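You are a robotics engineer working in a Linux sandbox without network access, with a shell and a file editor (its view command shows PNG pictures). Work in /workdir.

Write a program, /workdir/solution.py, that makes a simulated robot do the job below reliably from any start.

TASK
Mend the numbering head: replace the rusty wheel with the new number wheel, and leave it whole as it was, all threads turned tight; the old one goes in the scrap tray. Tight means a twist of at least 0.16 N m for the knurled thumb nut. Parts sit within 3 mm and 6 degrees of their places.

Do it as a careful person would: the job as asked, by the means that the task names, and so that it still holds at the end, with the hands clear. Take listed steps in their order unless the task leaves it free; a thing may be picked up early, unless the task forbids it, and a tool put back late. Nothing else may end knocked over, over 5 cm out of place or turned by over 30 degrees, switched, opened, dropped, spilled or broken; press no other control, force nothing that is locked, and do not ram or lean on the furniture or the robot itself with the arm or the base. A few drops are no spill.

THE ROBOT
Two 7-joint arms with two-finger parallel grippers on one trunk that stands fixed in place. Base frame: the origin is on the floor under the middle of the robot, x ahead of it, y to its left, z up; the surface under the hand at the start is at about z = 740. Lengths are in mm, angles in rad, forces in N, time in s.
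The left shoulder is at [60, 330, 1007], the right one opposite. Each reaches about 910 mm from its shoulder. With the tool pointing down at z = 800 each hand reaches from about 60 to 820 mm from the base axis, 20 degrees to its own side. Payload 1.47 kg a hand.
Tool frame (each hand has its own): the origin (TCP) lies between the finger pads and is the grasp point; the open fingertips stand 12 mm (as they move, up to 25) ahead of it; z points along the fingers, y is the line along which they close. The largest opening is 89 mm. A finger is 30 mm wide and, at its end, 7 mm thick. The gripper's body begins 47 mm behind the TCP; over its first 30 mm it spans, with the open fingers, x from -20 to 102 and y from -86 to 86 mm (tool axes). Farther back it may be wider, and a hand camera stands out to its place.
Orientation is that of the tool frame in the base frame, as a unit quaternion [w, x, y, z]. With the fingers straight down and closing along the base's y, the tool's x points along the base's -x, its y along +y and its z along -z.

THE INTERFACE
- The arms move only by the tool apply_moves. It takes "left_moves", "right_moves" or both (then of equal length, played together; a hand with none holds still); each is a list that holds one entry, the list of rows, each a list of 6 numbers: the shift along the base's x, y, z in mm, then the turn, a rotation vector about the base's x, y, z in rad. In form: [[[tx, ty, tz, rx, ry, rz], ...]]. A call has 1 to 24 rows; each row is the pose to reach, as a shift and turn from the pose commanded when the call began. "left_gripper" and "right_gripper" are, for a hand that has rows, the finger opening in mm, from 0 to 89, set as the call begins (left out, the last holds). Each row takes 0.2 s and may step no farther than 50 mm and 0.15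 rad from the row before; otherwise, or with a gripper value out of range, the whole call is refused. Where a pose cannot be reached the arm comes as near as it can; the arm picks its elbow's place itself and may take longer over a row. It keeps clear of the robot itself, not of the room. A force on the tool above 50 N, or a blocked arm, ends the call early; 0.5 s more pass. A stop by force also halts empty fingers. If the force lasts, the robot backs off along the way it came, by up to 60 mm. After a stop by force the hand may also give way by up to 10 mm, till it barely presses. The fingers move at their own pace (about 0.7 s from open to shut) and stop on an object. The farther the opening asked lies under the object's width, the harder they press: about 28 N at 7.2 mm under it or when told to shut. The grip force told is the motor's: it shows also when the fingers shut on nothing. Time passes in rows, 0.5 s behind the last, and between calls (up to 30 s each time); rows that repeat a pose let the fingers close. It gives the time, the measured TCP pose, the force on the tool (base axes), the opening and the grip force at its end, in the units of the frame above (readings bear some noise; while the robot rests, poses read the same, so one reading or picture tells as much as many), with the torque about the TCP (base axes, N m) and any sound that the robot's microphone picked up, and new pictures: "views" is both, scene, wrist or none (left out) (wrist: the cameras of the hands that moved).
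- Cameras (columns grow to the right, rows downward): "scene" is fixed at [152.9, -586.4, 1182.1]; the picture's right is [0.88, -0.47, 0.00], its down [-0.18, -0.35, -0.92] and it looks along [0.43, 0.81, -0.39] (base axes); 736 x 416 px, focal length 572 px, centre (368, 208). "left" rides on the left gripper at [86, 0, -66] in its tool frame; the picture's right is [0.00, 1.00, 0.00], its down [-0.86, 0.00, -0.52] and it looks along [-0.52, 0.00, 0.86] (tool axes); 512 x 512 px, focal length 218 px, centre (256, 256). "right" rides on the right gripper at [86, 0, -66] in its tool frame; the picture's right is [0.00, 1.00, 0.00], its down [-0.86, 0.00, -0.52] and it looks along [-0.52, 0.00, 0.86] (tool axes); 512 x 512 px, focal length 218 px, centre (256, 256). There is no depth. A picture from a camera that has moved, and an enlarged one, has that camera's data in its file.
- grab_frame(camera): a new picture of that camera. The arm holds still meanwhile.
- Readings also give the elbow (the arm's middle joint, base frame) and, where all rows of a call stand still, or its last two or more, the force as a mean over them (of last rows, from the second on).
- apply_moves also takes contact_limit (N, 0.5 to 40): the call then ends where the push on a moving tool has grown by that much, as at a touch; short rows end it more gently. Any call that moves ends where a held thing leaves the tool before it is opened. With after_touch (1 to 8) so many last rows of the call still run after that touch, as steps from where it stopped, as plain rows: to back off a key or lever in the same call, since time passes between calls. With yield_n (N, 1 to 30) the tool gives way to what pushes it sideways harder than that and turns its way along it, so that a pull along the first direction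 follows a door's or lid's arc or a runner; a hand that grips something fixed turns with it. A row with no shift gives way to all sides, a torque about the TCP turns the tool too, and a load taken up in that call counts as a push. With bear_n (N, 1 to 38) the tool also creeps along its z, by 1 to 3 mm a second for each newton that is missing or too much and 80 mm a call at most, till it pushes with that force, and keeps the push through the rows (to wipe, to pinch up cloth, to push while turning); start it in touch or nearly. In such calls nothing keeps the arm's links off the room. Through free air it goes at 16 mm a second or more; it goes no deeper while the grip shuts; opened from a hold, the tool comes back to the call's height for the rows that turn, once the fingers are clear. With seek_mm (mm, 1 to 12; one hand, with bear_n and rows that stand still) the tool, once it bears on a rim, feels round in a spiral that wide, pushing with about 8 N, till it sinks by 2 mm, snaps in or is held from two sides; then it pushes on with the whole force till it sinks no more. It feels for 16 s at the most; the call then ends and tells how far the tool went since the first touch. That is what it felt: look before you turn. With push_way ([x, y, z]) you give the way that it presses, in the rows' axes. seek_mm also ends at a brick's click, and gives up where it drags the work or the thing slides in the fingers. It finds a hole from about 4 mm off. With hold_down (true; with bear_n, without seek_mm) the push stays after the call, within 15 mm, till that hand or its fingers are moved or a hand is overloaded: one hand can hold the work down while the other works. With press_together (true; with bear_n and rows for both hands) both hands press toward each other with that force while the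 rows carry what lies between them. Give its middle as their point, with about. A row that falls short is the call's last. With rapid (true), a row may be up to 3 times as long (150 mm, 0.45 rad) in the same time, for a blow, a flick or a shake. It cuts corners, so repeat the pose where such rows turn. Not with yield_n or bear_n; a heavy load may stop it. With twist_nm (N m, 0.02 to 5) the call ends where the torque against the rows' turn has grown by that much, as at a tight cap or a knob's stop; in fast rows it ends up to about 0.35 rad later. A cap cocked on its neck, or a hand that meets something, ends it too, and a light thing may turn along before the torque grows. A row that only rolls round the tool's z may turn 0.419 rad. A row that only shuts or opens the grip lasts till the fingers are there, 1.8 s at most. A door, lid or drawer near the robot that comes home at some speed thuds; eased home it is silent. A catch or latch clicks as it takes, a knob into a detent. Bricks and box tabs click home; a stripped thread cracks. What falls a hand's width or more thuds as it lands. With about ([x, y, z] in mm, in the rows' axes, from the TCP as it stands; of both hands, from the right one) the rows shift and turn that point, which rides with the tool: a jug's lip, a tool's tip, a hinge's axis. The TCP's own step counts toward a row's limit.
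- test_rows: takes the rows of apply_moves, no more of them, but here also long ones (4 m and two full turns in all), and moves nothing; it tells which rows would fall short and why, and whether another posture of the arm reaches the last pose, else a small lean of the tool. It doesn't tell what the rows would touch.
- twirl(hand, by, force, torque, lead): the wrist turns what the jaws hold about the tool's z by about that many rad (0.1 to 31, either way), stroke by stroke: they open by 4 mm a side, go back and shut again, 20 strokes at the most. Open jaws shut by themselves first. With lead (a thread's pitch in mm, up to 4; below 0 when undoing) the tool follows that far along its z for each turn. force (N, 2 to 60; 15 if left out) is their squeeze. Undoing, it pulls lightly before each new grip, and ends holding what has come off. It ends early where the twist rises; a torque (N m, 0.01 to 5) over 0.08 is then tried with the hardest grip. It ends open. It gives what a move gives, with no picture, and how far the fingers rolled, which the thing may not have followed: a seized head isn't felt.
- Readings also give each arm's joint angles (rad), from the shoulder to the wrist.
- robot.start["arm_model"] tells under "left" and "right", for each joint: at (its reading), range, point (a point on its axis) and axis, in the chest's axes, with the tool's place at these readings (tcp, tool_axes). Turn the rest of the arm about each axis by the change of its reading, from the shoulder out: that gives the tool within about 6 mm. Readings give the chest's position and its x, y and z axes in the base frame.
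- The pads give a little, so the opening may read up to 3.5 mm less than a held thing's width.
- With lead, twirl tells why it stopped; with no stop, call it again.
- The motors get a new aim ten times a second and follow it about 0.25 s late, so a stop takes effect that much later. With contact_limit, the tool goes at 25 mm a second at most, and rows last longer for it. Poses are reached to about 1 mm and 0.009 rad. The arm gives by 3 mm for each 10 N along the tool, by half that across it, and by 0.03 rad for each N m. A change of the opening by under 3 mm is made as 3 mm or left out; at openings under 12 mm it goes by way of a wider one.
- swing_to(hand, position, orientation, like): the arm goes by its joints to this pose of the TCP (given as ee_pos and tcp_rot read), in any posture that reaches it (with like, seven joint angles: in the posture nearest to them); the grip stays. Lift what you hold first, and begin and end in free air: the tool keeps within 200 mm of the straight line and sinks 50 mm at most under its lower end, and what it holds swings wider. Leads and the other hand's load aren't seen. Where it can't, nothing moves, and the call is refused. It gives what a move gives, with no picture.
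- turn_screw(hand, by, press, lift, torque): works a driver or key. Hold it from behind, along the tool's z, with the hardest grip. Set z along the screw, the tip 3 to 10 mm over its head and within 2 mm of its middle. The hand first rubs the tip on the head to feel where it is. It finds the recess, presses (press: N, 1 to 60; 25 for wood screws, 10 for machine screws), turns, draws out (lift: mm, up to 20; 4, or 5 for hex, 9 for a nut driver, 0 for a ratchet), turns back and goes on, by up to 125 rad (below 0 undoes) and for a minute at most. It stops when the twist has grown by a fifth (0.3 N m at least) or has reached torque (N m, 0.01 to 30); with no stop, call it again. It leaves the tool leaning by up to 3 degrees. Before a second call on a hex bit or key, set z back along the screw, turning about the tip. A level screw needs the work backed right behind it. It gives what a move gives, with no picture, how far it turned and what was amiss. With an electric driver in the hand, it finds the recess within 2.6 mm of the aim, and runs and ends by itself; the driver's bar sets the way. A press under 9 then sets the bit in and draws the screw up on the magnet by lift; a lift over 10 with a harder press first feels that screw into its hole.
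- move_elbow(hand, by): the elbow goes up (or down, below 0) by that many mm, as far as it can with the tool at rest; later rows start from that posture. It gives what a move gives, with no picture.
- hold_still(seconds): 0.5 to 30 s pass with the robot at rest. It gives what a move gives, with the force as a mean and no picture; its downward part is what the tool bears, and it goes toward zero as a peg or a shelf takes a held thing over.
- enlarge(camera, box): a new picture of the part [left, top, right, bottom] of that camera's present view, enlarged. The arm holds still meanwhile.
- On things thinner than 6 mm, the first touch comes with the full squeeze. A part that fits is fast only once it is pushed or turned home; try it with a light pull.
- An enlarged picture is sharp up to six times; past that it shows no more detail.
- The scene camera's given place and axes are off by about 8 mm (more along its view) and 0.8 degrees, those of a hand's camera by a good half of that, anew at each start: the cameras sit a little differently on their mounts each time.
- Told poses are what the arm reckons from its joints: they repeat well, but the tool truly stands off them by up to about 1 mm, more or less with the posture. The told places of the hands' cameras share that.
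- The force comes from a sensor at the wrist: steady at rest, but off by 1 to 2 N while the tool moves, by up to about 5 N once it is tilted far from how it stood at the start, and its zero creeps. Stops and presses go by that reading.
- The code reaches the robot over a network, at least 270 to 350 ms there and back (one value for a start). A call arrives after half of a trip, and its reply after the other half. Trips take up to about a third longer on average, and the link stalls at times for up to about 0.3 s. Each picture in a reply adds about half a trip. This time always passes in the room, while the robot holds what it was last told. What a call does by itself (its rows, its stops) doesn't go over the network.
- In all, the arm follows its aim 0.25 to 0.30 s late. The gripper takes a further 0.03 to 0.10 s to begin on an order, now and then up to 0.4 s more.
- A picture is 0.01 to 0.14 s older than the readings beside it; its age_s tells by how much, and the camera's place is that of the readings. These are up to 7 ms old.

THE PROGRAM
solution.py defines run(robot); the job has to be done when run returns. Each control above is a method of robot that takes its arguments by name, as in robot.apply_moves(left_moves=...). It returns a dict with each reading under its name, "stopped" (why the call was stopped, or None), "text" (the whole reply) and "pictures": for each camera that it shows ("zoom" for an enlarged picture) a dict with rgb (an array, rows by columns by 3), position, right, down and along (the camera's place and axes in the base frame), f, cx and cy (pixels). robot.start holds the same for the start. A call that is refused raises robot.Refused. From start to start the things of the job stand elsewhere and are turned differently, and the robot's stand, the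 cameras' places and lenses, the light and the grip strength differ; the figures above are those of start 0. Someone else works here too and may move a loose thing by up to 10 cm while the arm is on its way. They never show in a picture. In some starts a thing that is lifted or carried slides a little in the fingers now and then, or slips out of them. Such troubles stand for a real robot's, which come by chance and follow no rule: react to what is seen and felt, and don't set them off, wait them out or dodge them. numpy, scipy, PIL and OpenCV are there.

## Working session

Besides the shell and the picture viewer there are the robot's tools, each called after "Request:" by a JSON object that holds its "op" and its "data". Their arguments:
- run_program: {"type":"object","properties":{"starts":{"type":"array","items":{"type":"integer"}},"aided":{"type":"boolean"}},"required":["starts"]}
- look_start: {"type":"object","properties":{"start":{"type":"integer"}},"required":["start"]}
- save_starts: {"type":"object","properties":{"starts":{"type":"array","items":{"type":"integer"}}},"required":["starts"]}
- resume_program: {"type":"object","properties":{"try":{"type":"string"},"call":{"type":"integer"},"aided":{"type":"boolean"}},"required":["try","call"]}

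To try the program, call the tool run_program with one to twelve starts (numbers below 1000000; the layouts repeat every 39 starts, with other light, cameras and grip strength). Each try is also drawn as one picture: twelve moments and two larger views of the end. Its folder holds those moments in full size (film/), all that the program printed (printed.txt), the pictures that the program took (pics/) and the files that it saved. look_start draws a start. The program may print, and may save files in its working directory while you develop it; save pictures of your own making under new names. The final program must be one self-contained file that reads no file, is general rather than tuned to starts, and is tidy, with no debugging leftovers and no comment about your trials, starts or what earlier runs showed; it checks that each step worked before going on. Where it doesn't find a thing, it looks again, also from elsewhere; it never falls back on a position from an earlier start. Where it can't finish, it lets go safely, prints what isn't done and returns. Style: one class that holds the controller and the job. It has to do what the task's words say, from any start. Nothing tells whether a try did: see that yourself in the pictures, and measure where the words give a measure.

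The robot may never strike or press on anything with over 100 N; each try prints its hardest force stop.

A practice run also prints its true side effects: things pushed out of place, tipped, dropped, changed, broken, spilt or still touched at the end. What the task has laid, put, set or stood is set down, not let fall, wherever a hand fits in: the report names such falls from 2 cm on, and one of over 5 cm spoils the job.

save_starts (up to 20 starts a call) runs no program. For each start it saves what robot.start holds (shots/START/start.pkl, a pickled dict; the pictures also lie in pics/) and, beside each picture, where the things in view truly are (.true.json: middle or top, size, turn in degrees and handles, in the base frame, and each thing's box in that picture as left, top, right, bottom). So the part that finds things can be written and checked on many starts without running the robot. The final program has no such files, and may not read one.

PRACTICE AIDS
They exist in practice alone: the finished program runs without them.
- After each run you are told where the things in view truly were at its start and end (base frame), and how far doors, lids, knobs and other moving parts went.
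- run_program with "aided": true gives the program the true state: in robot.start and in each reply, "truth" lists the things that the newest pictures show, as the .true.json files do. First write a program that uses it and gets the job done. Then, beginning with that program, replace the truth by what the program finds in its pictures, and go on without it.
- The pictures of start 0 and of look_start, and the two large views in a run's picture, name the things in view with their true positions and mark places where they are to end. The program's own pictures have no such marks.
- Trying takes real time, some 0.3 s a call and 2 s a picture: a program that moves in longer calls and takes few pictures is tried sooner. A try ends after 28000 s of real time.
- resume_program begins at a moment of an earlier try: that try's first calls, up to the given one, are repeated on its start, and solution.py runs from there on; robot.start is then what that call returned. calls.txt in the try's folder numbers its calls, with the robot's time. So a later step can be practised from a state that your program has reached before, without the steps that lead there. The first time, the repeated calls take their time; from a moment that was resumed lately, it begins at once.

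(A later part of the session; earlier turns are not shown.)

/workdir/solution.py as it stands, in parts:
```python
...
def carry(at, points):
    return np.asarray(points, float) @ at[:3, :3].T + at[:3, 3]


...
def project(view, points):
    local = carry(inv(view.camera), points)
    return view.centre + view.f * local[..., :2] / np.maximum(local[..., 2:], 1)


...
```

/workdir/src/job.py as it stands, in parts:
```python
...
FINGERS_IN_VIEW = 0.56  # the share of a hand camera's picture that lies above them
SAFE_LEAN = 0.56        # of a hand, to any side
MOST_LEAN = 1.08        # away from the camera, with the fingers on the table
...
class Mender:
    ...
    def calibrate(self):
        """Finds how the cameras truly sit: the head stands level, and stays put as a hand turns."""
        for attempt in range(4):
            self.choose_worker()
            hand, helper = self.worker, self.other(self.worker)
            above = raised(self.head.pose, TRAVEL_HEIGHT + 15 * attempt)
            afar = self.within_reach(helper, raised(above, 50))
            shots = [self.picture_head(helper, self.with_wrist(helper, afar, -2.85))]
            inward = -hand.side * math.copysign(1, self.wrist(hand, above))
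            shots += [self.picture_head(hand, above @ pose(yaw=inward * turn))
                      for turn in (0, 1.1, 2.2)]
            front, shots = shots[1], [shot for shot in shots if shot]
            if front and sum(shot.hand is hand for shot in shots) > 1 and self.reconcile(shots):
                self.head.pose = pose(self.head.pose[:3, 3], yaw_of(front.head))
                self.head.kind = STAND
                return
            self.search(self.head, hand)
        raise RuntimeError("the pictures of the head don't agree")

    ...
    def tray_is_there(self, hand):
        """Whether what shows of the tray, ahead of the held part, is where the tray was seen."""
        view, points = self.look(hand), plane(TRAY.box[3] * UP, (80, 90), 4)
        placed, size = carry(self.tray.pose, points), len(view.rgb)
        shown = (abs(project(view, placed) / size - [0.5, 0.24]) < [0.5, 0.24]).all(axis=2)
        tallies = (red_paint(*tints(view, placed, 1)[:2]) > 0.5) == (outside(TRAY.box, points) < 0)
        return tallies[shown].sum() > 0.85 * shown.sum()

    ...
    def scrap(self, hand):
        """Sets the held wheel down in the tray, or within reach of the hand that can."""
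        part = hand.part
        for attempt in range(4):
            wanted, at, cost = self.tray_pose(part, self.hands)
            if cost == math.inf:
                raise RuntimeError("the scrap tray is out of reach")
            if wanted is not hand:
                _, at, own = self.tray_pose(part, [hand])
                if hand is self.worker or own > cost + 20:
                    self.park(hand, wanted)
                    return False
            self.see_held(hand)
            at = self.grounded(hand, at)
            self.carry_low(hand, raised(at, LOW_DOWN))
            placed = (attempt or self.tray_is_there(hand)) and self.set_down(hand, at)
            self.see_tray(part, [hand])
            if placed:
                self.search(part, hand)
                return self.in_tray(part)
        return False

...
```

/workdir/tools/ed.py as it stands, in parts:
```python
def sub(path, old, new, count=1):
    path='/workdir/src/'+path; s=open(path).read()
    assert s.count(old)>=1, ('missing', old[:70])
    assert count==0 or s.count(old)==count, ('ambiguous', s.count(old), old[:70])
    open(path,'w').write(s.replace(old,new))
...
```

Request:
{"op": "run_program", "data": {"starts": [28,33,34,0,1,12,2,30], "aided": true}}

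```text
start 28: the program ran to its end; ended at 457 s after 258 calls; force stops 0; side effects: none; picture: runs/045_start28/film.png
truly, at the start (base frame, mm): numbering head stand middle [705.0, -51.0, 796.0], turned -117.0 degrees; number wheel middle [698.0, -48.0, 778.0], turned -117.0 degrees; number wheel middle [698.0, -48.0, 790.0], turned -117.0 degrees; number wheel middle [698.0, -48.0, 802.0], turned -117.0 degrees; new number wheel middle [650.0, -243.0, 746.0], turned -69.0 degrees; number wheel middle [698.0, -48.0, 826.0], turned -117.0 degrees; end plate middle [711.0, -55.0, 836.0], turned -117.0 degrees; knurled thumb nut middle [698.0, -48.0, 849.0], turned -117.0 degrees; rusty wheel middle [698.0, -48.0, 814.0], turned -117.0 degrees; scrap top [707.0, 127.0, 744.0], turned -99.0 degrees; scrap tray middle [707.0, 127.0, 751.0], turned -99.0 degrees
truly, at the end (base frame, mm): numbering head stand middle [705.0, -51.0, 796.0], turned -117.0 degrees; number wheel middle [698.0, -48.0, 778.0], turned -117.0 degrees; number wheel middle [698.0, -48.0, 790.0], turned -117.0 degrees; number wheel middle [698.0, -48.0, 802.0], turned -117.0 degrees; new number wheel middle [650.0, -243.0, 746.0], turned -69.0 degrees; number wheel middle [519.0, 68.0, 746.0], turned -100.0 degrees; end plate middle [598.0, -167.0, 744.0], turned -123.0 degrees; knurled thumb nut middle [546.0, -24.0, 748.0], turned -40.0 degrees; rusty wheel middle [710.0, 126.0, 750.0], turned -160.0 degrees; scrap top [707.0, 127.0, 744.0], turned -99.0 degrees
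l down@-6/132 0.94 > [3, 1, -1]; shift20 l down@153/243 0.83 l down@-32/186 > [3, 2, -1]; shift91 l down@327/282 0.46 l down@-16/216 > [3, -1, -1]; 
Stopped: end. Not done: .

start 33: the program ran to its end; ended at 433 s after 235 calls; force stops 0; side effects: none; picture: runs/045_start33/film.png
truly, at the start (base frame, mm): numbering head stand middle [662.0, 365.0, 796.0], turned -45.0 degrees; number wheel middle [656.0, 360.0, 778.0], turned -45.0 degrees; number wheel middle [656.0, 360.0, 790.0], turned -45.0 degrees; number wheel middle [656.0, 360.0, 802.0], turned -45.0 degrees; new number wheel middle [637.0, 161.0, 746.0], turned -25.0 degrees; number wheel middle [656.0, 360.0, 826.0], turned -45.0 degrees; end plate middle [667.0, 370.0, 836.0], turned -45.0 degrees; knurled thumb nut middle [656.0, 360.0, 849.0], turned -45.0 degrees; rusty wheel middle [656.0, 360.0, 814.0], turned -45.0 degrees; scrap top [612.0, 543.0, 744.0], turned -93.0 degrees; scrap tray middle [612.0, 543.0, 751.0], turned -93.0 degrees
truly, at the end (base frame, mm): numbering head stand middle [662.0, 365.0, 796.0], turned -45.0 degrees; number wheel middle [656.0, 359.0, 778.0], turned -45.0 degrees; number wheel middle [656.0, 359.0, 790.0], turned -45.0 degrees; number wheel middle [656.0, 359.0, 802.0], turned -45.0 degrees; new number wheel middle [637.0, 161.0, 746.0], turned -25.0 degrees; number wheel middle [481.0, 320.0, 746.0], turned -42.0 degrees; end plate middle [518.0, 432.0, 744.0], turned -38.0 degrees; knurled thumb nut middle [547.0, 252.0, 748.0], turned 8.0 degrees; rusty wheel middle [611.0, 543.0, 750.0], turned 72.0 degrees; scrap top [612.0, 543.0, 744.0], turned -93.0 degrees; scrap tray middle [612.0, 543.0, 751.0], turned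 -93.0 degrees
l down@-7/134 0.90 > [-3, 0, -1]; shift11 l down@2/123 0.93 > [4, -11, -1]; shift65 Setback: the rusty wheel is no longer where it was seen.
l down@-17/101 0.48 l down@-6/143 > [-1, 0, -1]; 
Stopped: end. Not done: .
370s rusty wheel GONE

start 34: the program ran to its end; ended at 452 s after 254 calls; force stops 0; side effects: none; picture: runs/045_start34/film.png
truly, at the start (base frame, mm): numbering head stand middle [607.0, 1.0, 796.0], turned -121.0 degrees; number wheel middle [600.0, 5.0, 778.0], turned -121.0 degrees; number wheel middle [600.0, 5.0, 790.0], turned -121.0 degrees; number wheel middle [600.0, 5.0, 802.0], turned -121.0 degrees; new number wheel middle [600.0, -199.0, 746.0], turned 74.0 degrees; number wheel middle [600.0, 5.0, 826.0], turned -121.0 degrees; end plate middle [613.0, -3.0, 836.0], turned -121.0 degrees; knurled thumb nut middle [600.0, 5.0, 849.0], turned -121.0 degrees; rusty wheel middle [600.0, 5.0, 814.0], turned -121.0 degrees; scrap top [658.0, 166.0, 744.0], turned -95.0 degrees; scrap tray middle [658.0, 166.0, 751.0], turned -95.0 degrees; numbering head leaflet middle [835.0, -245.0, 873.0], turned -98.0 degrees
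truly, at the end (base frame, mm): numbering head stand middle [607.0, 1.0, 796.0], turned -121.0 degrees; number wheel middle [600.0, 5.0, 778.0], turned -121.0 degrees; number wheel middle [600.0, 5.0, 790.0], turned -121.0 degrees; number wheel middle [600.0, 5.0, 802.0], turned -121.0 degrees; new number wheel middle [600.0, -199.0, 746.0], turned 74.0 degrees; number wheel middle [448.0, -32.0, 746.0], turned -115.0 degrees; end plate middle [478.0, 69.0, 744.0], turned -106.0 degrees; knurled thumb nut middle [520.0, -124.0, 748.0], turned -54.0 degrees; rusty wheel middle [659.0, 165.0, 750.0], turned 139.0 degrees; scrap top [658.0, 166.0, 744.0], turned -95.0 degrees
l down@-8/115 0.95 > [4, 1, -1]; shift22 l down@250/254 0.78 l down@-25/177 > [2, -2, -1]; shift43 l down@-29/114 0.56 l down@-19/127 > [1, -1, -1]; 
Stopped: end. Not done: .

start 0: the program ran to its end; ended at 410 s after 246 calls; force stops 0; side effects: none; picture: runs/045_start0/film.png
truly, at the start (base frame, mm): numbering head stand middle [483.0, 87.0, 796.0], turned -43.0 degrees; number wheel middle [478.0, 81.0, 778.0], turned -43.0 degrees; number wheel middle [478.0, 81.0, 790.0], turned -43.0 degrees; number wheel middle [478.0, 81.0, 802.0], turned -43.0 degrees; new number wheel middle [629.0, -140.0, 746.0], turned 157.0 degrees; number wheel middle [478.0, 81.0, 826.0], turned -43.0 degrees; end plate middle [488.0, 92.0, 836.0], turned -43.0 degrees; knurled thumb nut middle [478.0, 81.0, 849.0], turned -43.0 degrees; rusty wheel middle [478.0, 81.0, 814.0], turned -43.0 degrees; scrap top [618.0, 239.0, 744.0], turned -81.0 degrees; scrap tray middle [618.0, 239.0, 751.0], turned -81.0 degrees
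truly, at the end (base frame, mm): numbering head stand middle [483.0, 87.0, 796.0], turned -43.0 degrees; number wheel middle [478.0, 81.0, 778.0], turned -43.0 degrees; number wheel middle [478.0, 81.0, 790.0], turned -43.0 degrees; number wheel middle [478.0, 81.0, 802.0], turned -43.0 degrees; new number wheel middle [629.0, -140.0, 746.0], turned 157.0 degrees; number wheel middle [501.0, 344.0, 746.0], turned -11.0 degrees; end plate middle [430.0, 253.0, 744.0], turned -28.0 degrees; knurled thumb nut middle [448.0, -71.0, 748.0], turned 2.0 degrees; rusty wheel middle [622.0, 242.0, 750.0], turned -134.0 degrees; scrap top [618.0, 239.0, 744.0], turned -81.0 degrees; scrap tray middle [618.0, 239.0, 751.0], turned -81.0 degrees
l down@6/142 0.93 > [4, 2, -1]; shift34 Setback: the rusty wheel is no longer where it was seen.
l down@18/271 0.78 l down@-17/188 > [3, 1, -1]; shift71 l down@65/219 0.78 l down@5/143 > [4, 3, -1]; 
Stopped: end. Not done: .
278s rusty wheel GONE

start 1: the program ran to its end; ended at 432 s after 244 calls; force stops 0; side effects: none; picture: runs/045_start1/film.png
truly, at the start (base frame, mm): numbering head stand middle [594.0, -23.0, 796.0], turned -75.0 degrees; number wheel middle [587.0, -25.0, 778.0], turned -75.0 degrees; number wheel middle [587.0, -25.0, 790.0], turned -75.0 degrees; number wheel middle [587.0, -25.0, 802.0], turned -75.0 degrees; new number wheel middle [546.0, -281.0, 746.0], turned -21.0 degrees; number wheel middle [587.0, -25.0, 826.0], turned -75.0 degrees; end plate middle [601.0, -21.0, 836.0], turned -75.0 degrees; knurled thumb nut middle [587.0, -25.0, 849.0], turned -75.0 degrees; rusty wheel middle [587.0, -25.0, 814.0], turned -75.0 degrees; scrap top [737.0, 205.0, 744.0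], turned -102.0 degrees; scrap tray middle [737.0, 205.0, 751.0], turned -102.0 degrees
truly, at the end (base frame, mm): numbering head stand middle [594.0, -23.0, 796.0], turned -75.0 degrees; number wheel middle [587.0, -25.0, 802.0], turned -75.0 degrees; new number wheel middle [546.0, -281.0, 746.0], turned -21.0 degrees; number wheel middle [457.0, 72.0, 746.0], turned -74.0 degrees; end plate middle [454.0, -55.0, 744.0], turned -88.0 degrees; knurled thumb nut middle [551.0, 121.0, 748.0], turned -5.0 degrees; rusty wheel middle [739.0, 204.0, 750.0], turned -52.0 degrees; scrap top [737.0, 205.0, 744.0], turned -102.0 degrees
l down@88/115 0.96 > [3, 1, -1]; shift36 l down@44/222 0.77 l down@-13/267 > [1, 1, -1]; shift81 l down@277/226 0.42 l down@-44/281 > [2, -1, -1]; 
Stopped: end. Not done: .

start 12: the program ran to its end; ended at 559 s after 311 calls; force stops 0; side effects: none; picture: runs/045_start12/film.png
truly, at the start (base frame, mm): numbering head stand middle [548.0, -62.0, 796.0], turned -163.0 degrees; number wheel middle [546.0, -54.0, 778.0], turned -163.0 degrees; number wheel middle [546.0, -54.0, 790.0], turned -163.0 degrees; number wheel middle [546.0, -54.0, 802.0], turned -163.0 degrees; new number wheel middle [633.0, -316.0, 746.0], turned 26.0 degrees; number wheel middle [546.0, -54.0, 826.0], turned -163.0 degrees; end plate middle [551.0, -68.0, 836.0], turned -163.0 degrees; knurled thumb nut middle [546.0, -54.0, 849.0], turned -163.0 degrees; rusty wheel middle [546.0, -54.0, 814.0], turned -163.0 degrees; scrap top [705.0, 140.0, 744.0], turned -100.0 degrees; scrap tray middle [705.0, 140.0, 751.0], turned -100.0 degrees; numbering head leaflet middle [856.0, -297.0, 873.0], turned -109.0 degrees
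truly, at the end (base frame, mm): numbering head stand middle [548.0, -62.0, 796.0], turned -163.0 degrees; number wheel middle [546.0, -54.0, 778.0], turned -163.0 degrees; number wheel middle [546.0, -54.0, 790.0], turned -163.0 degrees; number wheel middle [546.0, -54.0, 802.0], turned -163.0 degrees; new number wheel middle [633.0, -316.0, 746.0], turned 26.0 degrees; number wheel middle [420.0, 36.0, 746.0], turned -147.0 degrees; end plate middle [431.0, -186.0, 744.0], turned -168.0 degrees; knurled thumb nut middle [495.0, 88.0, 748.0], turned -89.0 degrees; rusty wheel middle [708.0, 140.0, 750.0], turned -112.0 degrees; scrap top [705.0, 140.0, 744.0], turned -100.0 degrees
Setback: the rusty wheel slipped from the fingers.
l down@58/112 0.96 > [2, 2, -1]; shift40 Setback: the rusty wheel slipped from the fingers.
l down@187/212 0.74 l down@-25/213 > [0, 3, -1]; shift78 Setback: the rusty wheel slipped from the fingers.
l down@128/136 0.53 l down@-44/256 > [3, 0, -1]; 
Stopped: end. Not done: .
288s rusty wheel slipped; 393s rusty wheel slipped; 501s rusty wheel slipped

start 2: the program ran to its end; ended at 475 s after 259 calls; force stops 0; side effects: none; picture: runs/045_start2/film.png
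truly, at the start (base frame, mm): numbering head stand middle [650.0, -163.0, 796.0], turned -132.0 degrees; number wheel middle [644.0, -158.0, 778.0], turned -132.0 degrees; number wheel middle [644.0, -158.0, 790.0], turned -132.0 degrees; number wheel middle [644.0, -158.0, 802.0], turned -132.0 degrees; new number wheel middle [642.0, -334.0, 746.0], turned 40.0 degrees; number wheel middle [644.0, -158.0, 826.0], turned -132.0 degrees; end plate middle [655.0, -168.0, 836.0], turned -132.0 degrees; knurled thumb nut middle [644.0, -158.0, 849.0], turned -132.0 degrees; rusty wheel middle [644.0, -158.0, 814.0], turned -132.0 degrees; scrap top [627.0, 41.0, 744.0], turned -80.0 degrees; scrap tray middle [627.0, 41.0, 751.0], turned -80.0 degrees
truly, at the end (base frame, mm): numbering head stand middle [650.0, -163.0, 796.0], turned -132.0 degrees; number wheel middle [644.0, -158.0, 778.0], turned -132.0 degrees; number wheel middle [644.0, -158.0, 790.0], turned -132.0 degrees; number wheel middle [644.0, -158.0, 802.0], turned -132.0 degrees; new number wheel middle [642.0, -334.0, 746.0], turned 40.0 degrees; number wheel middle [485.0, -167.0, 746.0], turned -127.0 degrees; end plate middle [533.0, -75.0, 744.0], turned -118.0 degrees; knurled thumb nut middle [540.0, -268.0, 748.0], turned -66.0 degrees; rusty wheel middle [621.0, 45.0, 750.0], turned -170.0 degrees; scrap top [626.0, 45.0, 744.0], turned -79.0 degrees
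r down@7/133 0.94 > [0, 1, -1]; shift24 Setback: the rusty wheel slipped from the fingers.
Setback: the rusty wheel is no longer where it was seen.
r down@168/205 0.87 > [9, 23, -1]; shift74 r down@70/238 0.85 > [-5, 0, -1]; 
Stopped: end. Not done: .
320s rusty wheel slipped; 336s rusty wheel GONE

start 30: the program ran to its end; ended at 431 s after 246 calls; force stops 0; side effects: none; picture: runs/045_start30/film.png
truly, at the start (base frame, mm): numbering head stand middle [607.0, 266.0, 796.0], turned -54.0 degrees; number wheel middle [600.0, 261.0, 778.0], turned -54.0 degrees; number wheel middle [600.0, 261.0, 790.0], turned -54.0 degrees; number wheel middle [600.0, 261.0, 802.0], turned -54.0 degrees; new number wheel middle [618.0, 36.0, 746.0], turned -21.0 degrees; number wheel middle [600.0, 261.0, 826.0], turned -54.0 degrees; end plate middle [612.0, 270.0, 836.0], turned -54.0 degrees; knurled thumb nut middle [600.0, 261.0, 849.0], turned -54.0 degrees; rusty wheel middle [600.0, 261.0, 814.0], turned -54.0 degrees; scrap top [569.0, 567.0, 744.0], turned -86.0 degrees; scrap tray middle [569.0, 567.0, 751.0], turned -86.0 degrees; numbering head leaflet middle [855.0, 360.0, 873.0], turned -69.0 degrees
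truly, at the end (base frame, mm): numbering head stand middle [607.0, 266.0, 796.0], turned -54.0 degrees; number wheel middle [600.0, 261.0, 778.0], turned -54.0 degrees; number wheel middle [600.0, 261.0, 790.0], turned -54.0 degrees; number wheel middle [600.0, 261.0, 802.0], turned -54.0 degrees; new number wheel middle [618.0, 36.0, 746.0], turned -21.0 degrees; number wheel middle [444.0, 276.0, 746.0], turned -49.0 degrees; end plate middle [495.0, 174.0, 744.0], turned -69.0 degrees; knurled thumb nut middle [512.0, 384.0, 748.0], turned 24.0 degrees; rusty wheel middle [570.0, 570.0, 750.0], turned 113.0 degrees; scrap top [569.0, 567.0, 744.0], turned -86.0 degrees; scrap tray middle [569.0, 567.0, 751.0], turned -86.0 degrees
l down@107/142 0.89 > [-3, 3, -1]; shift11 l down@81/171 0.95 > [9, 6, -1]; Setback: the rusty wheel slipped from the fingers.
shift60 l down@173/141 0.56 l down@-36/334 > [1, 3, -1]; 
Stopped: end. Not done: .
341s rusty wheel slipped
```

```bash
cd /workdir && python3 - <<'E'
import sys; sys.path.insert(0,'tools')
from ed import sub, between
sub('job.py','''        for attempt in range(4):
            wanted, at, cost''','''        for just_seen in (False, True, True, True):
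            wanted, at, cost''')
sub('job.py','(attempt or self.tray_is_there(hand))','(just_seen or self.tray_is_there(hand))')
sub('job.py','''        placed, size = carry(self.tray.pose, points), len(view.rgb)
        shown = (abs(project(view, placed) / size - [0.5, 0.24]) < [0.5, 0.24]).all(axis=2)
''','''        placed = carry(self.tray.pose, points)
        column, row = np.moveaxis(project(view, placed) / len(view.rgb), -1, 0)
        shown = (0 < column) & (column < 1) & (0 < row) & (row < PART_IN_VIEW)
''')
sub('job.py','''SAFE_LEAN = 0.56 ''','''PART_IN_VIEW = 0.48     # the share that lies above a part in them
SAFE_LEAN = 0.56 ''')
E
python3 tools/build.py final && python3 tools/lint.py; awk 'length>100' solution.py | wc -l; cp solution.py final_d.py; rm -rf src_v6; cp -r src src_v6
```

```text
unused method __init__
unused fn run
wheel_edges unused {'eye'}
nut_edges unused {'eye'}
undefined []
0
```

Request:
{"op": "run_program", "data": {"starts": [195035,195036,195037,195038,195039,195040,195041,195042,195043,195044,195045,195046]}}

```text
start 195035: the program ran to its end; ended at 654 s after 309 calls; force stops 0; side effects: none; picture: runs/046_start195035/film.png
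truly, at the start (base frame, mm): numbering head stand middle [643.0, -73.0, 796.0], turned -75.0 degrees; number wheel middle [635.0, -75.0, 778.0], turned -75.0 degrees; number wheel middle [635.0, -75.0, 790.0], turned -75.0 degrees; number wheel middle [635.0, -75.0, 802.0], turned -75.0 degrees; new number wheel middle [501.0, -236.0, 746.0], turned 119.0 degrees; number wheel middle [635.0, -75.0, 826.0], turned -75.0 degrees; end plate middle [649.0, -71.0, 836.0], turned -75.0 degrees; knurled thumb nut middle [635.0, -75.0, 849.0], turned -75.0 degrees; rusty wheel middle [635.0, -75.0, 814.0], turned -75.0 degrees; scrap top [648.0, 181.0, 744.0], turned -80.0 degrees
truly, at the end (base frame, mm): numbering head stand middle [643.0, -73.0, 796.0], turned -75.0 degrees; number wheel middle [635.0, -75.0, 778.0], turned -75.0 degrees; number wheel middle [635.0, -75.0, 790.0], turned -75.0 degrees; number wheel middle [635.0, -75.0, 802.0], turned -75.0 degrees; new number wheel middle [635.0, -74.0, 814.0], turned -75.0 degrees; number wheel middle [635.0, -74.0, 826.0], turned -75.0 degrees; end plate middle [649.0, -71.0, 836.0], turned -75.0 degrees; knurled thumb nut middle [635.0, -75.0, 849.0], turned 16.0 degrees; rusty wheel middle [649.0, 181.0, 750.0], turned -98.0 degrees; scrap top [648.0, 181.0, 744.0], turned -80.0 degrees
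Setback: the rusty wheel slipped from the fingers.
Setback: the number wheel slipped from the fingers.
The head is mended and its nut is tight; the rusty wheel is in the scrap tray.

start 195036: the program ran to its end; ended at 604 s after 306 calls; force stops 0; side effects: none; picture: runs/046_start195036/film.png
truly, at the start (base frame, mm): numbering head stand middle [523.0, -123.0, 796.0], turned -51.0 degrees; number wheel middle [517.0, -128.0, 778.0], turned -51.0 degrees; number wheel middle [517.0, -128.0, 790.0], turned -51.0 degrees; number wheel middle [517.0, -128.0, 802.0], turned -51.0 degrees; new number wheel middle [600.0, -264.0, 746.0], turned 94.0 degrees; number wheel middle [517.0, -128.0, 826.0], turned -51.0 degrees; end plate middle [528.0, -119.0, 836.0], turned -51.0 degrees; knurled thumb nut middle [517.0, -128.0, 849.0], turned -50.0 degrees; rusty wheel middle [517.0, -128.0, 814.0], turned -51.0 degrees; scrap top [607.0, 149.0, 744.0], turned -86.0 degrees; scrap tray middle [607.0, 149.0, 751.0], turned -86.0 degrees
truly, at the end (base frame, mm): numbering head stand middle [523.0, -123.0, 796.0], turned -50.0 degrees; number wheel middle [517.0, -128.0, 778.0], turned -51.0 degrees; number wheel middle [517.0, -129.0, 790.0], turned -51.0 degrees; number wheel middle [517.0, -128.0, 802.0], turned -51.0 degrees; new number wheel middle [517.0, -128.0, 814.0], turned -52.0 degrees; number wheel middle [517.0, -128.0, 826.0], turned -49.0 degrees; end plate middle [529.0, -119.0, 836.0], turned -51.0 degrees; knurled thumb nut middle [517.0, -128.0, 849.0], turned -31.0 degrees; rusty wheel middle [608.0, 148.0, 750.0], turned -103.0 degrees; scrap top [607.0, 149.0, 744.0], turned -86.0 degrees
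Setback: the thumb nut slipped from the fingers.
Setback: the thumb nut is no longer where it was seen.
The head is mended and its nut is tight; the rusty wheel is in the scrap tray.

start 195037: the program ran to its end; ended at 597 s after 289 calls; force stops 0; side effects: none; picture: runs/046_start195037/film.png
truly, at the start (base frame, mm): numbering head stand middle [682.0, -310.0, 796.0], turned 178.0 degrees; number wheel middle [682.0, -302.0, 778.0], turned 178.0 degrees; number wheel middle [682.0, -302.0, 790.0], turned 178.0 degrees; number wheel middle [682.0, -302.0, 802.0], turned 178.0 degrees; new number wheel middle [714.0, -484.0, 746.0], turned -131.0 degrees; number wheel middle [682.0, -302.0, 826.0], turned 178.0 degrees; end plate middle [681.0, -317.0, 836.0], turned 178.0 degrees; knurled thumb nut middle [682.0, -302.0, 849.0], turned 178.0 degrees; rusty wheel middle [682.0, -302.0, 814.0], turned 178.0 degrees; scrap top [740.0, -61.0, 744.0], turned -104.0 degrees; scrap tray middle [740.0, -61.0, 751.0], turned -104.0 degrees
truly, at the end (base frame, mm): numbering head stand middle [682.0, -310.0, 796.0], turned 178.0 degrees; number wheel middle [682.0, -302.0, 778.0], turned 178.0 degrees; number wheel middle [682.0, -302.0, 790.0], turned 178.0 degrees; number wheel middle [682.0, -302.0, 802.0], turned 178.0 degrees; new number wheel middle [681.0, -302.0, 814.0], turned 177.0 degrees; number wheel middle [682.0, -302.0, 826.0], turned -179.0 degrees; end plate middle [682.0, -317.0, 836.0], turned 178.0 degrees; knurled thumb nut middle [682.0, -302.0, 849.0], turned -26.0 degrees; rusty wheel middle [721.0, -55.0, 750.0], turned -123.0 degrees; scrap top [740.0, -61.0, 744.0], turned -104.0 degrees
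The head is mended and its nut is tight; the rusty wheel is in the scrap tray.

start 195038: the program ran to its end; ended at 616 s after 303 calls; force stops 0; side effects: none; picture: runs/046_start195038/film.png
truly, at the start (base frame, mm): numbering head stand middle [616.0, -278.0, 796.0], turned -143.0 degrees; number wheel middle [611.0, -271.0, 778.0], turned -143.0 degrees; number wheel middle [611.0, -271.0, 790.0], turned -143.0 degrees; number wheel middle [611.0, -271.0, 802.0], turned -143.0 degrees; new number wheel middle [662.0, -466.0, 746.0], turned 24.0 degrees; number wheel middle [611.0, -271.0, 826.0], turned -143.0 degrees; end plate middle [620.0, -283.0, 836.0], turned -143.0 degrees; knurled thumb nut middle [611.0, -271.0, 849.0], turned -143.0 degrees; rusty wheel middle [611.0, -271.0, 814.0], turned -143.0 degrees; scrap top [648.0, -91.0, 744.0], turned -91.0 degrees; scrap tray middle [648.0, -91.0, 751.0], turned -91.0 degrees
truly, at the end (base frame, mm): numbering head stand middle [616.0, -278.0, 796.0], turned -143.0 degrees; number wheel middle [611.0, -271.0, 778.0], turned -143.0 degrees; number wheel middle [611.0, -271.0, 790.0], turned -143.0 degrees; number wheel middle [611.0, -271.0, 802.0], turned -143.0 degrees; new number wheel middle [611.0, -271.0, 814.0], turned -143.0 degrees; number wheel middle [611.0, -271.0, 826.0], turned -143.0 degrees; end plate middle [620.0, -283.0, 836.0], turned -143.0 degrees; knurled thumb nut middle [611.0, -271.0, 849.0], turned -44.0 degrees; rusty wheel middle [651.0, -91.0, 750.0], turned -108.0 degrees; scrap top [648.0, -91.0, 744.0], turned -91.0 degrees
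Setback: the number wheel slipped from the fingers.
Setback: the number wheel is no longer where it was seen.
The head is mended and its nut is tight; the rusty wheel is in the scrap tray.

start 195039: the program ran to its end; ended at 571 s after 292 calls; force stops 0; side effects: none; picture: runs/046_start195039/film.png
truly, at the start (base frame, mm): numbering head stand middle [483.0, 87.0, 796.0], turned -43.0 degrees; number wheel middle [478.0, 81.0, 778.0], turned -43.0 degrees; number wheel middle [478.0, 81.0, 790.0], turned -43.0 degrees; number wheel middle [478.0, 81.0, 802.0], turned -43.0 degrees; new number wheel middle [629.0, -140.0, 746.0], turned 157.0 degrees; number wheel middle [478.0, 81.0, 826.0], turned -43.0 degrees; end plate middle [488.0, 92.0, 836.0], turned -43.0 degrees; knurled thumb nut middle [478.0, 81.0, 849.0], turned -43.0 degrees; rusty wheel middle [478.0, 81.0, 814.0], turned -43.0 degrees; scrap top [618.0, 239.0, 744.0], turned -81.0 degrees; scrap tray middle [618.0, 239.0, 751.0], turned -81.0 degrees
truly, at the end (base frame, mm): numbering head stand middle [483.0, 87.0, 796.0], turned -43.0 degrees; number wheel middle [478.0, 81.0, 778.0], turned -43.0 degrees; number wheel middle [478.0, 81.0, 790.0], turned -43.0 degrees; number wheel middle [478.0, 81.0, 802.0], turned -43.0 degrees; new number wheel middle [478.0, 81.0, 814.0], turned -44.0 degrees; number wheel middle [478.0, 81.0, 826.0], turned -43.0 degrees; end plate middle [489.0, 92.0, 836.0], turned -43.0 degrees; knurled thumb nut middle [478.0, 81.0, 849.0], turned -118.0 degrees; rusty wheel middle [620.0, 240.0, 750.0], turned -98.0 degrees; scrap top [618.0, 239.0, 744.0], turned -81.0 degrees; scrap tray middle [618.0, 239.0, 751.0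], turned -81.0 degrees
Setback: the thumb nut slipped from the fingers.
The head is mended and its nut is tight; the rusty wheel is in the scrap tray.

start 195040: the program ran to its end; ended at 583 s after 292 calls; force stops 0; side effects: none; picture: runs/046_start195040/film.png
truly, at the start (base frame, mm): numbering head stand middle [594.0, -23.0, 796.0], turned -75.0 degrees; number wheel middle [587.0, -25.0, 778.0], turned -75.0 degrees; number wheel middle [587.0, -25.0, 790.0], turned -75.0 degrees; number wheel middle [587.0, -25.0, 802.0], turned -75.0 degrees; new number wheel middle [546.0, -281.0, 746.0], turned -21.0 degrees; number wheel middle [587.0, -25.0, 826.0], turned -75.0 degrees; end plate middle [601.0, -21.0, 836.0], turned -75.0 degrees; knurled thumb nut middle [587.0, -25.0, 849.0], turned -75.0 degrees; rusty wheel middle [587.0, -25.0, 814.0], turned -75.0 degrees; scrap top [737.0, 205.0, 744.0], turned -102.0 degrees; scrap tray middle [737.0, 205.0, 751.0], turned -102.0 degrees
truly, at the end (base frame, mm): numbering head stand middle [594.0, -23.0, 796.0], turned -75.0 degrees; number wheel middle [587.0, -25.0, 778.0], turned -75.0 degrees; number wheel middle [587.0, -25.0, 790.0], turned -75.0 degrees; number wheel middle [587.0, -25.0, 802.0], turned -75.0 degrees; new number wheel middle [587.0, -25.0, 814.0], turned -75.0 degrees; number wheel middle [587.0, -26.0, 826.0], turned -75.0 degrees; end plate middle [601.0, -22.0, 836.0], turned -75.0 degrees; knurled thumb nut middle [587.0, -25.0, 849.0], turned -72.0 degrees; rusty wheel middle [738.0, 206.0, 750.0], turned -52.0 degrees; scrap top [737.0, 205.0, 744.0], turned -102.0 degrees
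Setback: the new wheel slipped from the fingers.
Setback: the end plate is no longer where it was seen.
The head is mended and its nut is tight; the rusty wheel is in the scrap tray.

start 195041: the program ran to its end; ended at 564 s after 275 calls; force stops 0; side effects: none; picture: runs/046_start195041/film.png
truly, at the start (base frame, mm): numbering head stand middle [650.0, -163.0, 796.0], turned -132.0 degrees; number wheel middle [644.0, -158.0, 778.0], turned -132.0 degrees; number wheel middle [644.0, -158.0, 790.0], turned -132.0 degrees; number wheel middle [644.0, -158.0, 802.0], turned -132.0 degrees; new number wheel middle [642.0, -334.0, 746.0], turned 40.0 degrees; number wheel middle [644.0, -158.0, 826.0], turned -132.0 degrees; end plate middle [655.0, -168.0, 836.0], turned -132.0 degrees; knurled thumb nut middle [644.0, -158.0, 849.0], turned -132.0 degrees; rusty wheel middle [644.0, -158.0, 814.0], turned -132.0 degrees; scrap top [627.0, 41.0, 744.0], turned -80.0 degrees; scrap tray middle [627.0, 41.0, 751.0], turned -80.0 degrees
truly, at the end (base frame, mm): numbering head stand middle [650.0, -163.0, 796.0], turned -132.0 degrees; number wheel middle [644.0, -158.0, 778.0], turned -132.0 degrees; number wheel middle [644.0, -158.0, 790.0], turned -132.0 degrees; number wheel middle [644.0, -158.0, 802.0], turned -132.0 degrees; new number wheel middle [644.0, -157.0, 814.0], turned -132.0 degrees; number wheel middle [644.0, -157.0, 826.0], turned -132.0 degrees; end plate middle [655.0, -168.0, 836.0], turned -132.0 degrees; knurled thumb nut middle [644.0, -158.0, 849.0], turned -47.0 degrees; rusty wheel middle [628.0, 41.0, 750.0], turned -98.0 degrees; scrap top [627.0, 41.0, 744.0], turned -80.0 degrees
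The head is mended and its nut is tight; the rusty wheel is in the scrap tray.

start 195042: the program ran to its end; ended at 820 s after 346 calls; force stops 0; side effects: none; picture: runs/046_start195042/film.png
truly, at the start (base frame, mm): numbering head stand middle [574.0, -139.0, 796.0], turned -124.0 degrees; number wheel middle [567.0, -135.0, 778.0], turned -124.0 degrees; number wheel middle [567.0, -135.0, 790.0], turned -124.0 degrees; number wheel middle [567.0, -135.0, 802.0], turned -124.0 degrees; new number wheel middle [618.0, -388.0, 746.0], turned -147.0 degrees; number wheel middle [567.0, -135.0, 826.0], turned -124.0 degrees; end plate middle [580.0, -143.0, 836.0], turned -124.0 degrees; knurled thumb nut middle [567.0, -135.0, 849.0], turned -124.0 degrees; rusty wheel middle [567.0, -135.0, 814.0], turned -124.0 degrees; scrap top [635.0, 99.0, 744.0], turned -76.0 degrees; scrap tray middle [635.0, 99.0, 751.0], turned -76.0 degrees
truly, at the end (base frame, mm): numbering head stand middle [574.0, -139.0, 796.0], turned -124.0 degrees; number wheel middle [567.0, -135.0, 778.0], turned -124.0 degrees; number wheel middle [567.0, -135.0, 790.0], turned -124.0 degrees; number wheel middle [567.0, -135.0, 802.0], turned -124.0 degrees; new number wheel middle [568.0, -135.0, 814.0], turned -124.0 degrees; number wheel middle [568.0, -135.0, 826.0], turned -123.0 degrees; end plate middle [580.0, -143.0, 836.0], turned -124.0 degrees; knurled thumb nut middle [567.0, -135.0, 849.0], turned -36.0 degrees; rusty wheel middle [627.0, 98.0, 750.0], turned -93.0 degrees; scrap top [635.0, 99.0, 744.0], turned -76.0 degrees
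Setback: the number wheel slipped from the fingers.
Setback: the number wheel slipped from the fingers.
The head is mended and its nut is tight; the rusty wheel is in the scrap tray.

start 195043: the program ran to its end; ended at 600 s after 291 calls; force stops 0; side effects: none; picture: runs/046_start195043/film.png
truly, at the start (base frame, mm): numbering head stand middle [647.0, 1.0, 796.0], turned -122.0 degrees; number wheel middle [640.0, 5.0, 778.0], turned -122.0 degrees; number wheel middle [640.0, 5.0, 790.0], turned -122.0 degrees; number wheel middle [640.0, 5.0, 802.0], turned -122.0 degrees; new number wheel middle [663.0, -140.0, 746.0], turned -168.0 degrees; number wheel middle [640.0, 5.0, 826.0], turned -122.0 degrees; end plate middle [653.0, -3.0, 836.0], turned -122.0 degrees; knurled thumb nut middle [640.0, 5.0, 849.0], turned -122.0 degrees; rusty wheel middle [640.0, 5.0, 814.0], turned -122.0 degrees; scrap top [628.0, 210.0, 744.0], turned -93.0 degrees; scrap tray middle [628.0, 210.0, 751.0], turned -93.0 degrees
truly, at the end (base frame, mm): numbering head stand middle [647.0, 1.0, 796.0], turned -122.0 degrees; number wheel middle [640.0, 5.0, 778.0], turned -122.0 degrees; number wheel middle [640.0, 5.0, 790.0], turned -122.0 degrees; number wheel middle [640.0, 5.0, 802.0], turned -122.0 degrees; new number wheel middle [640.0, 6.0, 814.0], turned -122.0 degrees; number wheel middle [640.0, 5.0, 826.0], turned -122.0 degrees; end plate middle [653.0, -2.0, 836.0], turned -122.0 degrees; knurled thumb nut middle [640.0, 5.0, 849.0], turned -25.0 degrees; rusty wheel middle [631.0, 211.0, 750.0], turned -155.0 degrees; scrap top [628.0, 210.0, 744.0], turned -93.0 degrees
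The head is mended and its nut is tight; the rusty wheel is in the scrap tray.

start 195044: the program ran to its end; ended at 538 s after 280 calls; force stops 0; side effects: none; picture: runs/046_start195044/film.png
truly, at the start (base frame, mm): numbering head stand middle [641.0, -214.0, 796.0], turned -90.0 degrees; number wheel middle [633.0, -214.0, 778.0], turned -90.0 degrees; number wheel middle [633.0, -214.0, 790.0], turned -90.0 degrees; number wheel middle [633.0, -214.0, 802.0], turned -90.0 degrees; new number wheel middle [575.0, 86.0, 746.0], turned -134.0 degrees; number wheel middle [633.0, -214.0, 826.0], turned -90.0 degrees; end plate middle [648.0, -214.0, 836.0], turned -90.0 degrees; knurled thumb nut middle [633.0, -214.0, 849.0], turned -90.0 degrees; rusty wheel middle [633.0, -214.0, 814.0], turned -90.0 degrees; scrap top [668.0, 238.0, 744.0], turned -99.0 degrees; scrap tray middle [668.0, 238.0, 751.0], turned -99.0 degrees
truly, at the end (base frame, mm): numbering head stand middle [641.0, -214.0, 796.0], turned -90.0 degrees; number wheel middle [633.0, -214.0, 778.0], turned -90.0 degrees; number wheel middle [633.0, -214.0, 790.0], turned -90.0 degrees; number wheel middle [633.0, -214.0, 802.0], turned -90.0 degrees; new number wheel middle [633.0, -214.0, 814.0], turned -90.0 degrees; number wheel middle [633.0, -214.0, 826.0], turned -90.0 degrees; end plate middle [648.0, -214.0, 836.0], turned -90.0 degrees; knurled thumb nut middle [633.0, -214.0, 849.0], turned 2.0 degrees; rusty wheel middle [669.0, 240.0, 750.0], turned -123.0 degrees; scrap top [668.0, 238.0, 744.0], turned -99.0 degrees
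The head is mended and its nut is tight; the rusty wheel is in the scrap tray.

start 195045: the program ran to its end; ended at 534 s after 272 calls; force stops 0; side effects: none; picture: runs/046_start195045/film.png
truly, at the start (base frame, mm): numbering head stand middle [523.0, -74.0, 796.0], turned -102.0 degrees; number wheel middle [515.0, -72.0, 778.0], turned -102.0 degrees; number wheel middle [515.0, -72.0, 790.0], turned -102.0 degrees; number wheel middle [515.0, -72.0, 802.0], turned -102.0 degrees; new number wheel middle [649.0, -231.0, 746.0], turned 130.0 degrees; number wheel middle [515.0, -72.0, 826.0], turned -102.0 degrees; end plate middle [530.0, -76.0, 836.0], turned -102.0 degrees; knurled thumb nut middle [515.0, -72.0, 849.0], turned -102.0 degrees; rusty wheel middle [515.0, -72.0, 814.0], turned -102.0 degrees; scrap top [608.0, 156.0, 744.0], turned -85.0 degrees; scrap tray middle [608.0, 156.0, 751.0], turned -85.0 degrees
truly, at the end (base frame, mm): numbering head stand middle [523.0, -74.0, 796.0], turned -102.0 degrees; number wheel middle [515.0, -72.0, 778.0], turned -102.0 degrees; number wheel middle [515.0, -72.0, 790.0], turned -102.0 degrees; number wheel middle [515.0, -72.0, 802.0], turned -102.0 degrees; new number wheel middle [515.0, -72.0, 814.0], turned -103.0 degrees; number wheel middle [515.0, -72.0, 826.0], turned -102.0 degrees; end plate middle [529.0, -75.0, 836.0], turned -102.0 degrees; knurled thumb nut middle [515.0, -72.0, 849.0], turned -21.0 degrees; rusty wheel middle [592.0, 142.0, 750.0], turned -67.0 degrees; scrap top [608.0, 156.0, 744.0], turned -85.0 degrees
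The head is mended and its nut is tight; the rusty wheel is in the scrap tray.

start 195046: the program ran to its end; ended at 586 s after 299 calls; force stops 0; side effects: none; picture: runs/046_start195046/film.png
truly, at the start (base frame, mm): numbering head stand middle [685.0, 60.0, 796.0], turned -69.0 degrees; number wheel middle [677.0, 57.0, 778.0], turned -69.0 degrees; number wheel middle [677.0, 57.0, 790.0], turned -69.0 degrees; number wheel middle [677.0, 57.0, 802.0], turned -69.0 degrees; new number wheel middle [701.0, -168.0, 746.0], turned 129.0 degrees; number wheel middle [677.0, 57.0, 826.0], turned -69.0 degrees; end plate middle [691.0, 62.0, 836.0], turned -69.0 degrees; knurled thumb nut middle [677.0, 57.0, 849.0], turned -69.0 degrees; rusty wheel middle [677.0, 57.0, 814.0], turned -69.0 degrees; scrap top [664.0, 236.0, 744.0], turned -84.0 degrees; scrap tray middle [664.0, 236.0, 751.0], turned -84.0 degrees
truly, at the end (base frame, mm): numbering head stand middle [685.0, 60.0, 796.0], turned -69.0 degrees; number wheel middle [677.0, 57.0, 778.0], turned -69.0 degrees; number wheel middle [677.0, 57.0, 790.0], turned -69.0 degrees; number wheel middle [677.0, 57.0, 802.0], turned -69.0 degrees; new number wheel middle [678.0, 57.0, 814.0], turned -69.0 degrees; number wheel middle [678.0, 57.0, 826.0], turned -69.0 degrees; end plate middle [691.0, 62.0, 836.0], turned -69.0 degrees; knurled thumb nut middle [677.0, 57.0, 849.0], turned -74.0 degrees; rusty wheel middle [667.0, 236.0, 750.0], turned -73.0 degrees
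Setback: the new wheel slipped from the fingers.
The head is mended and its nut is tight; the rusty wheel is in the scrap tray.
```

```bash
cd /workdir; cmp solution.py final_d.py
```

```text
(no output)
```

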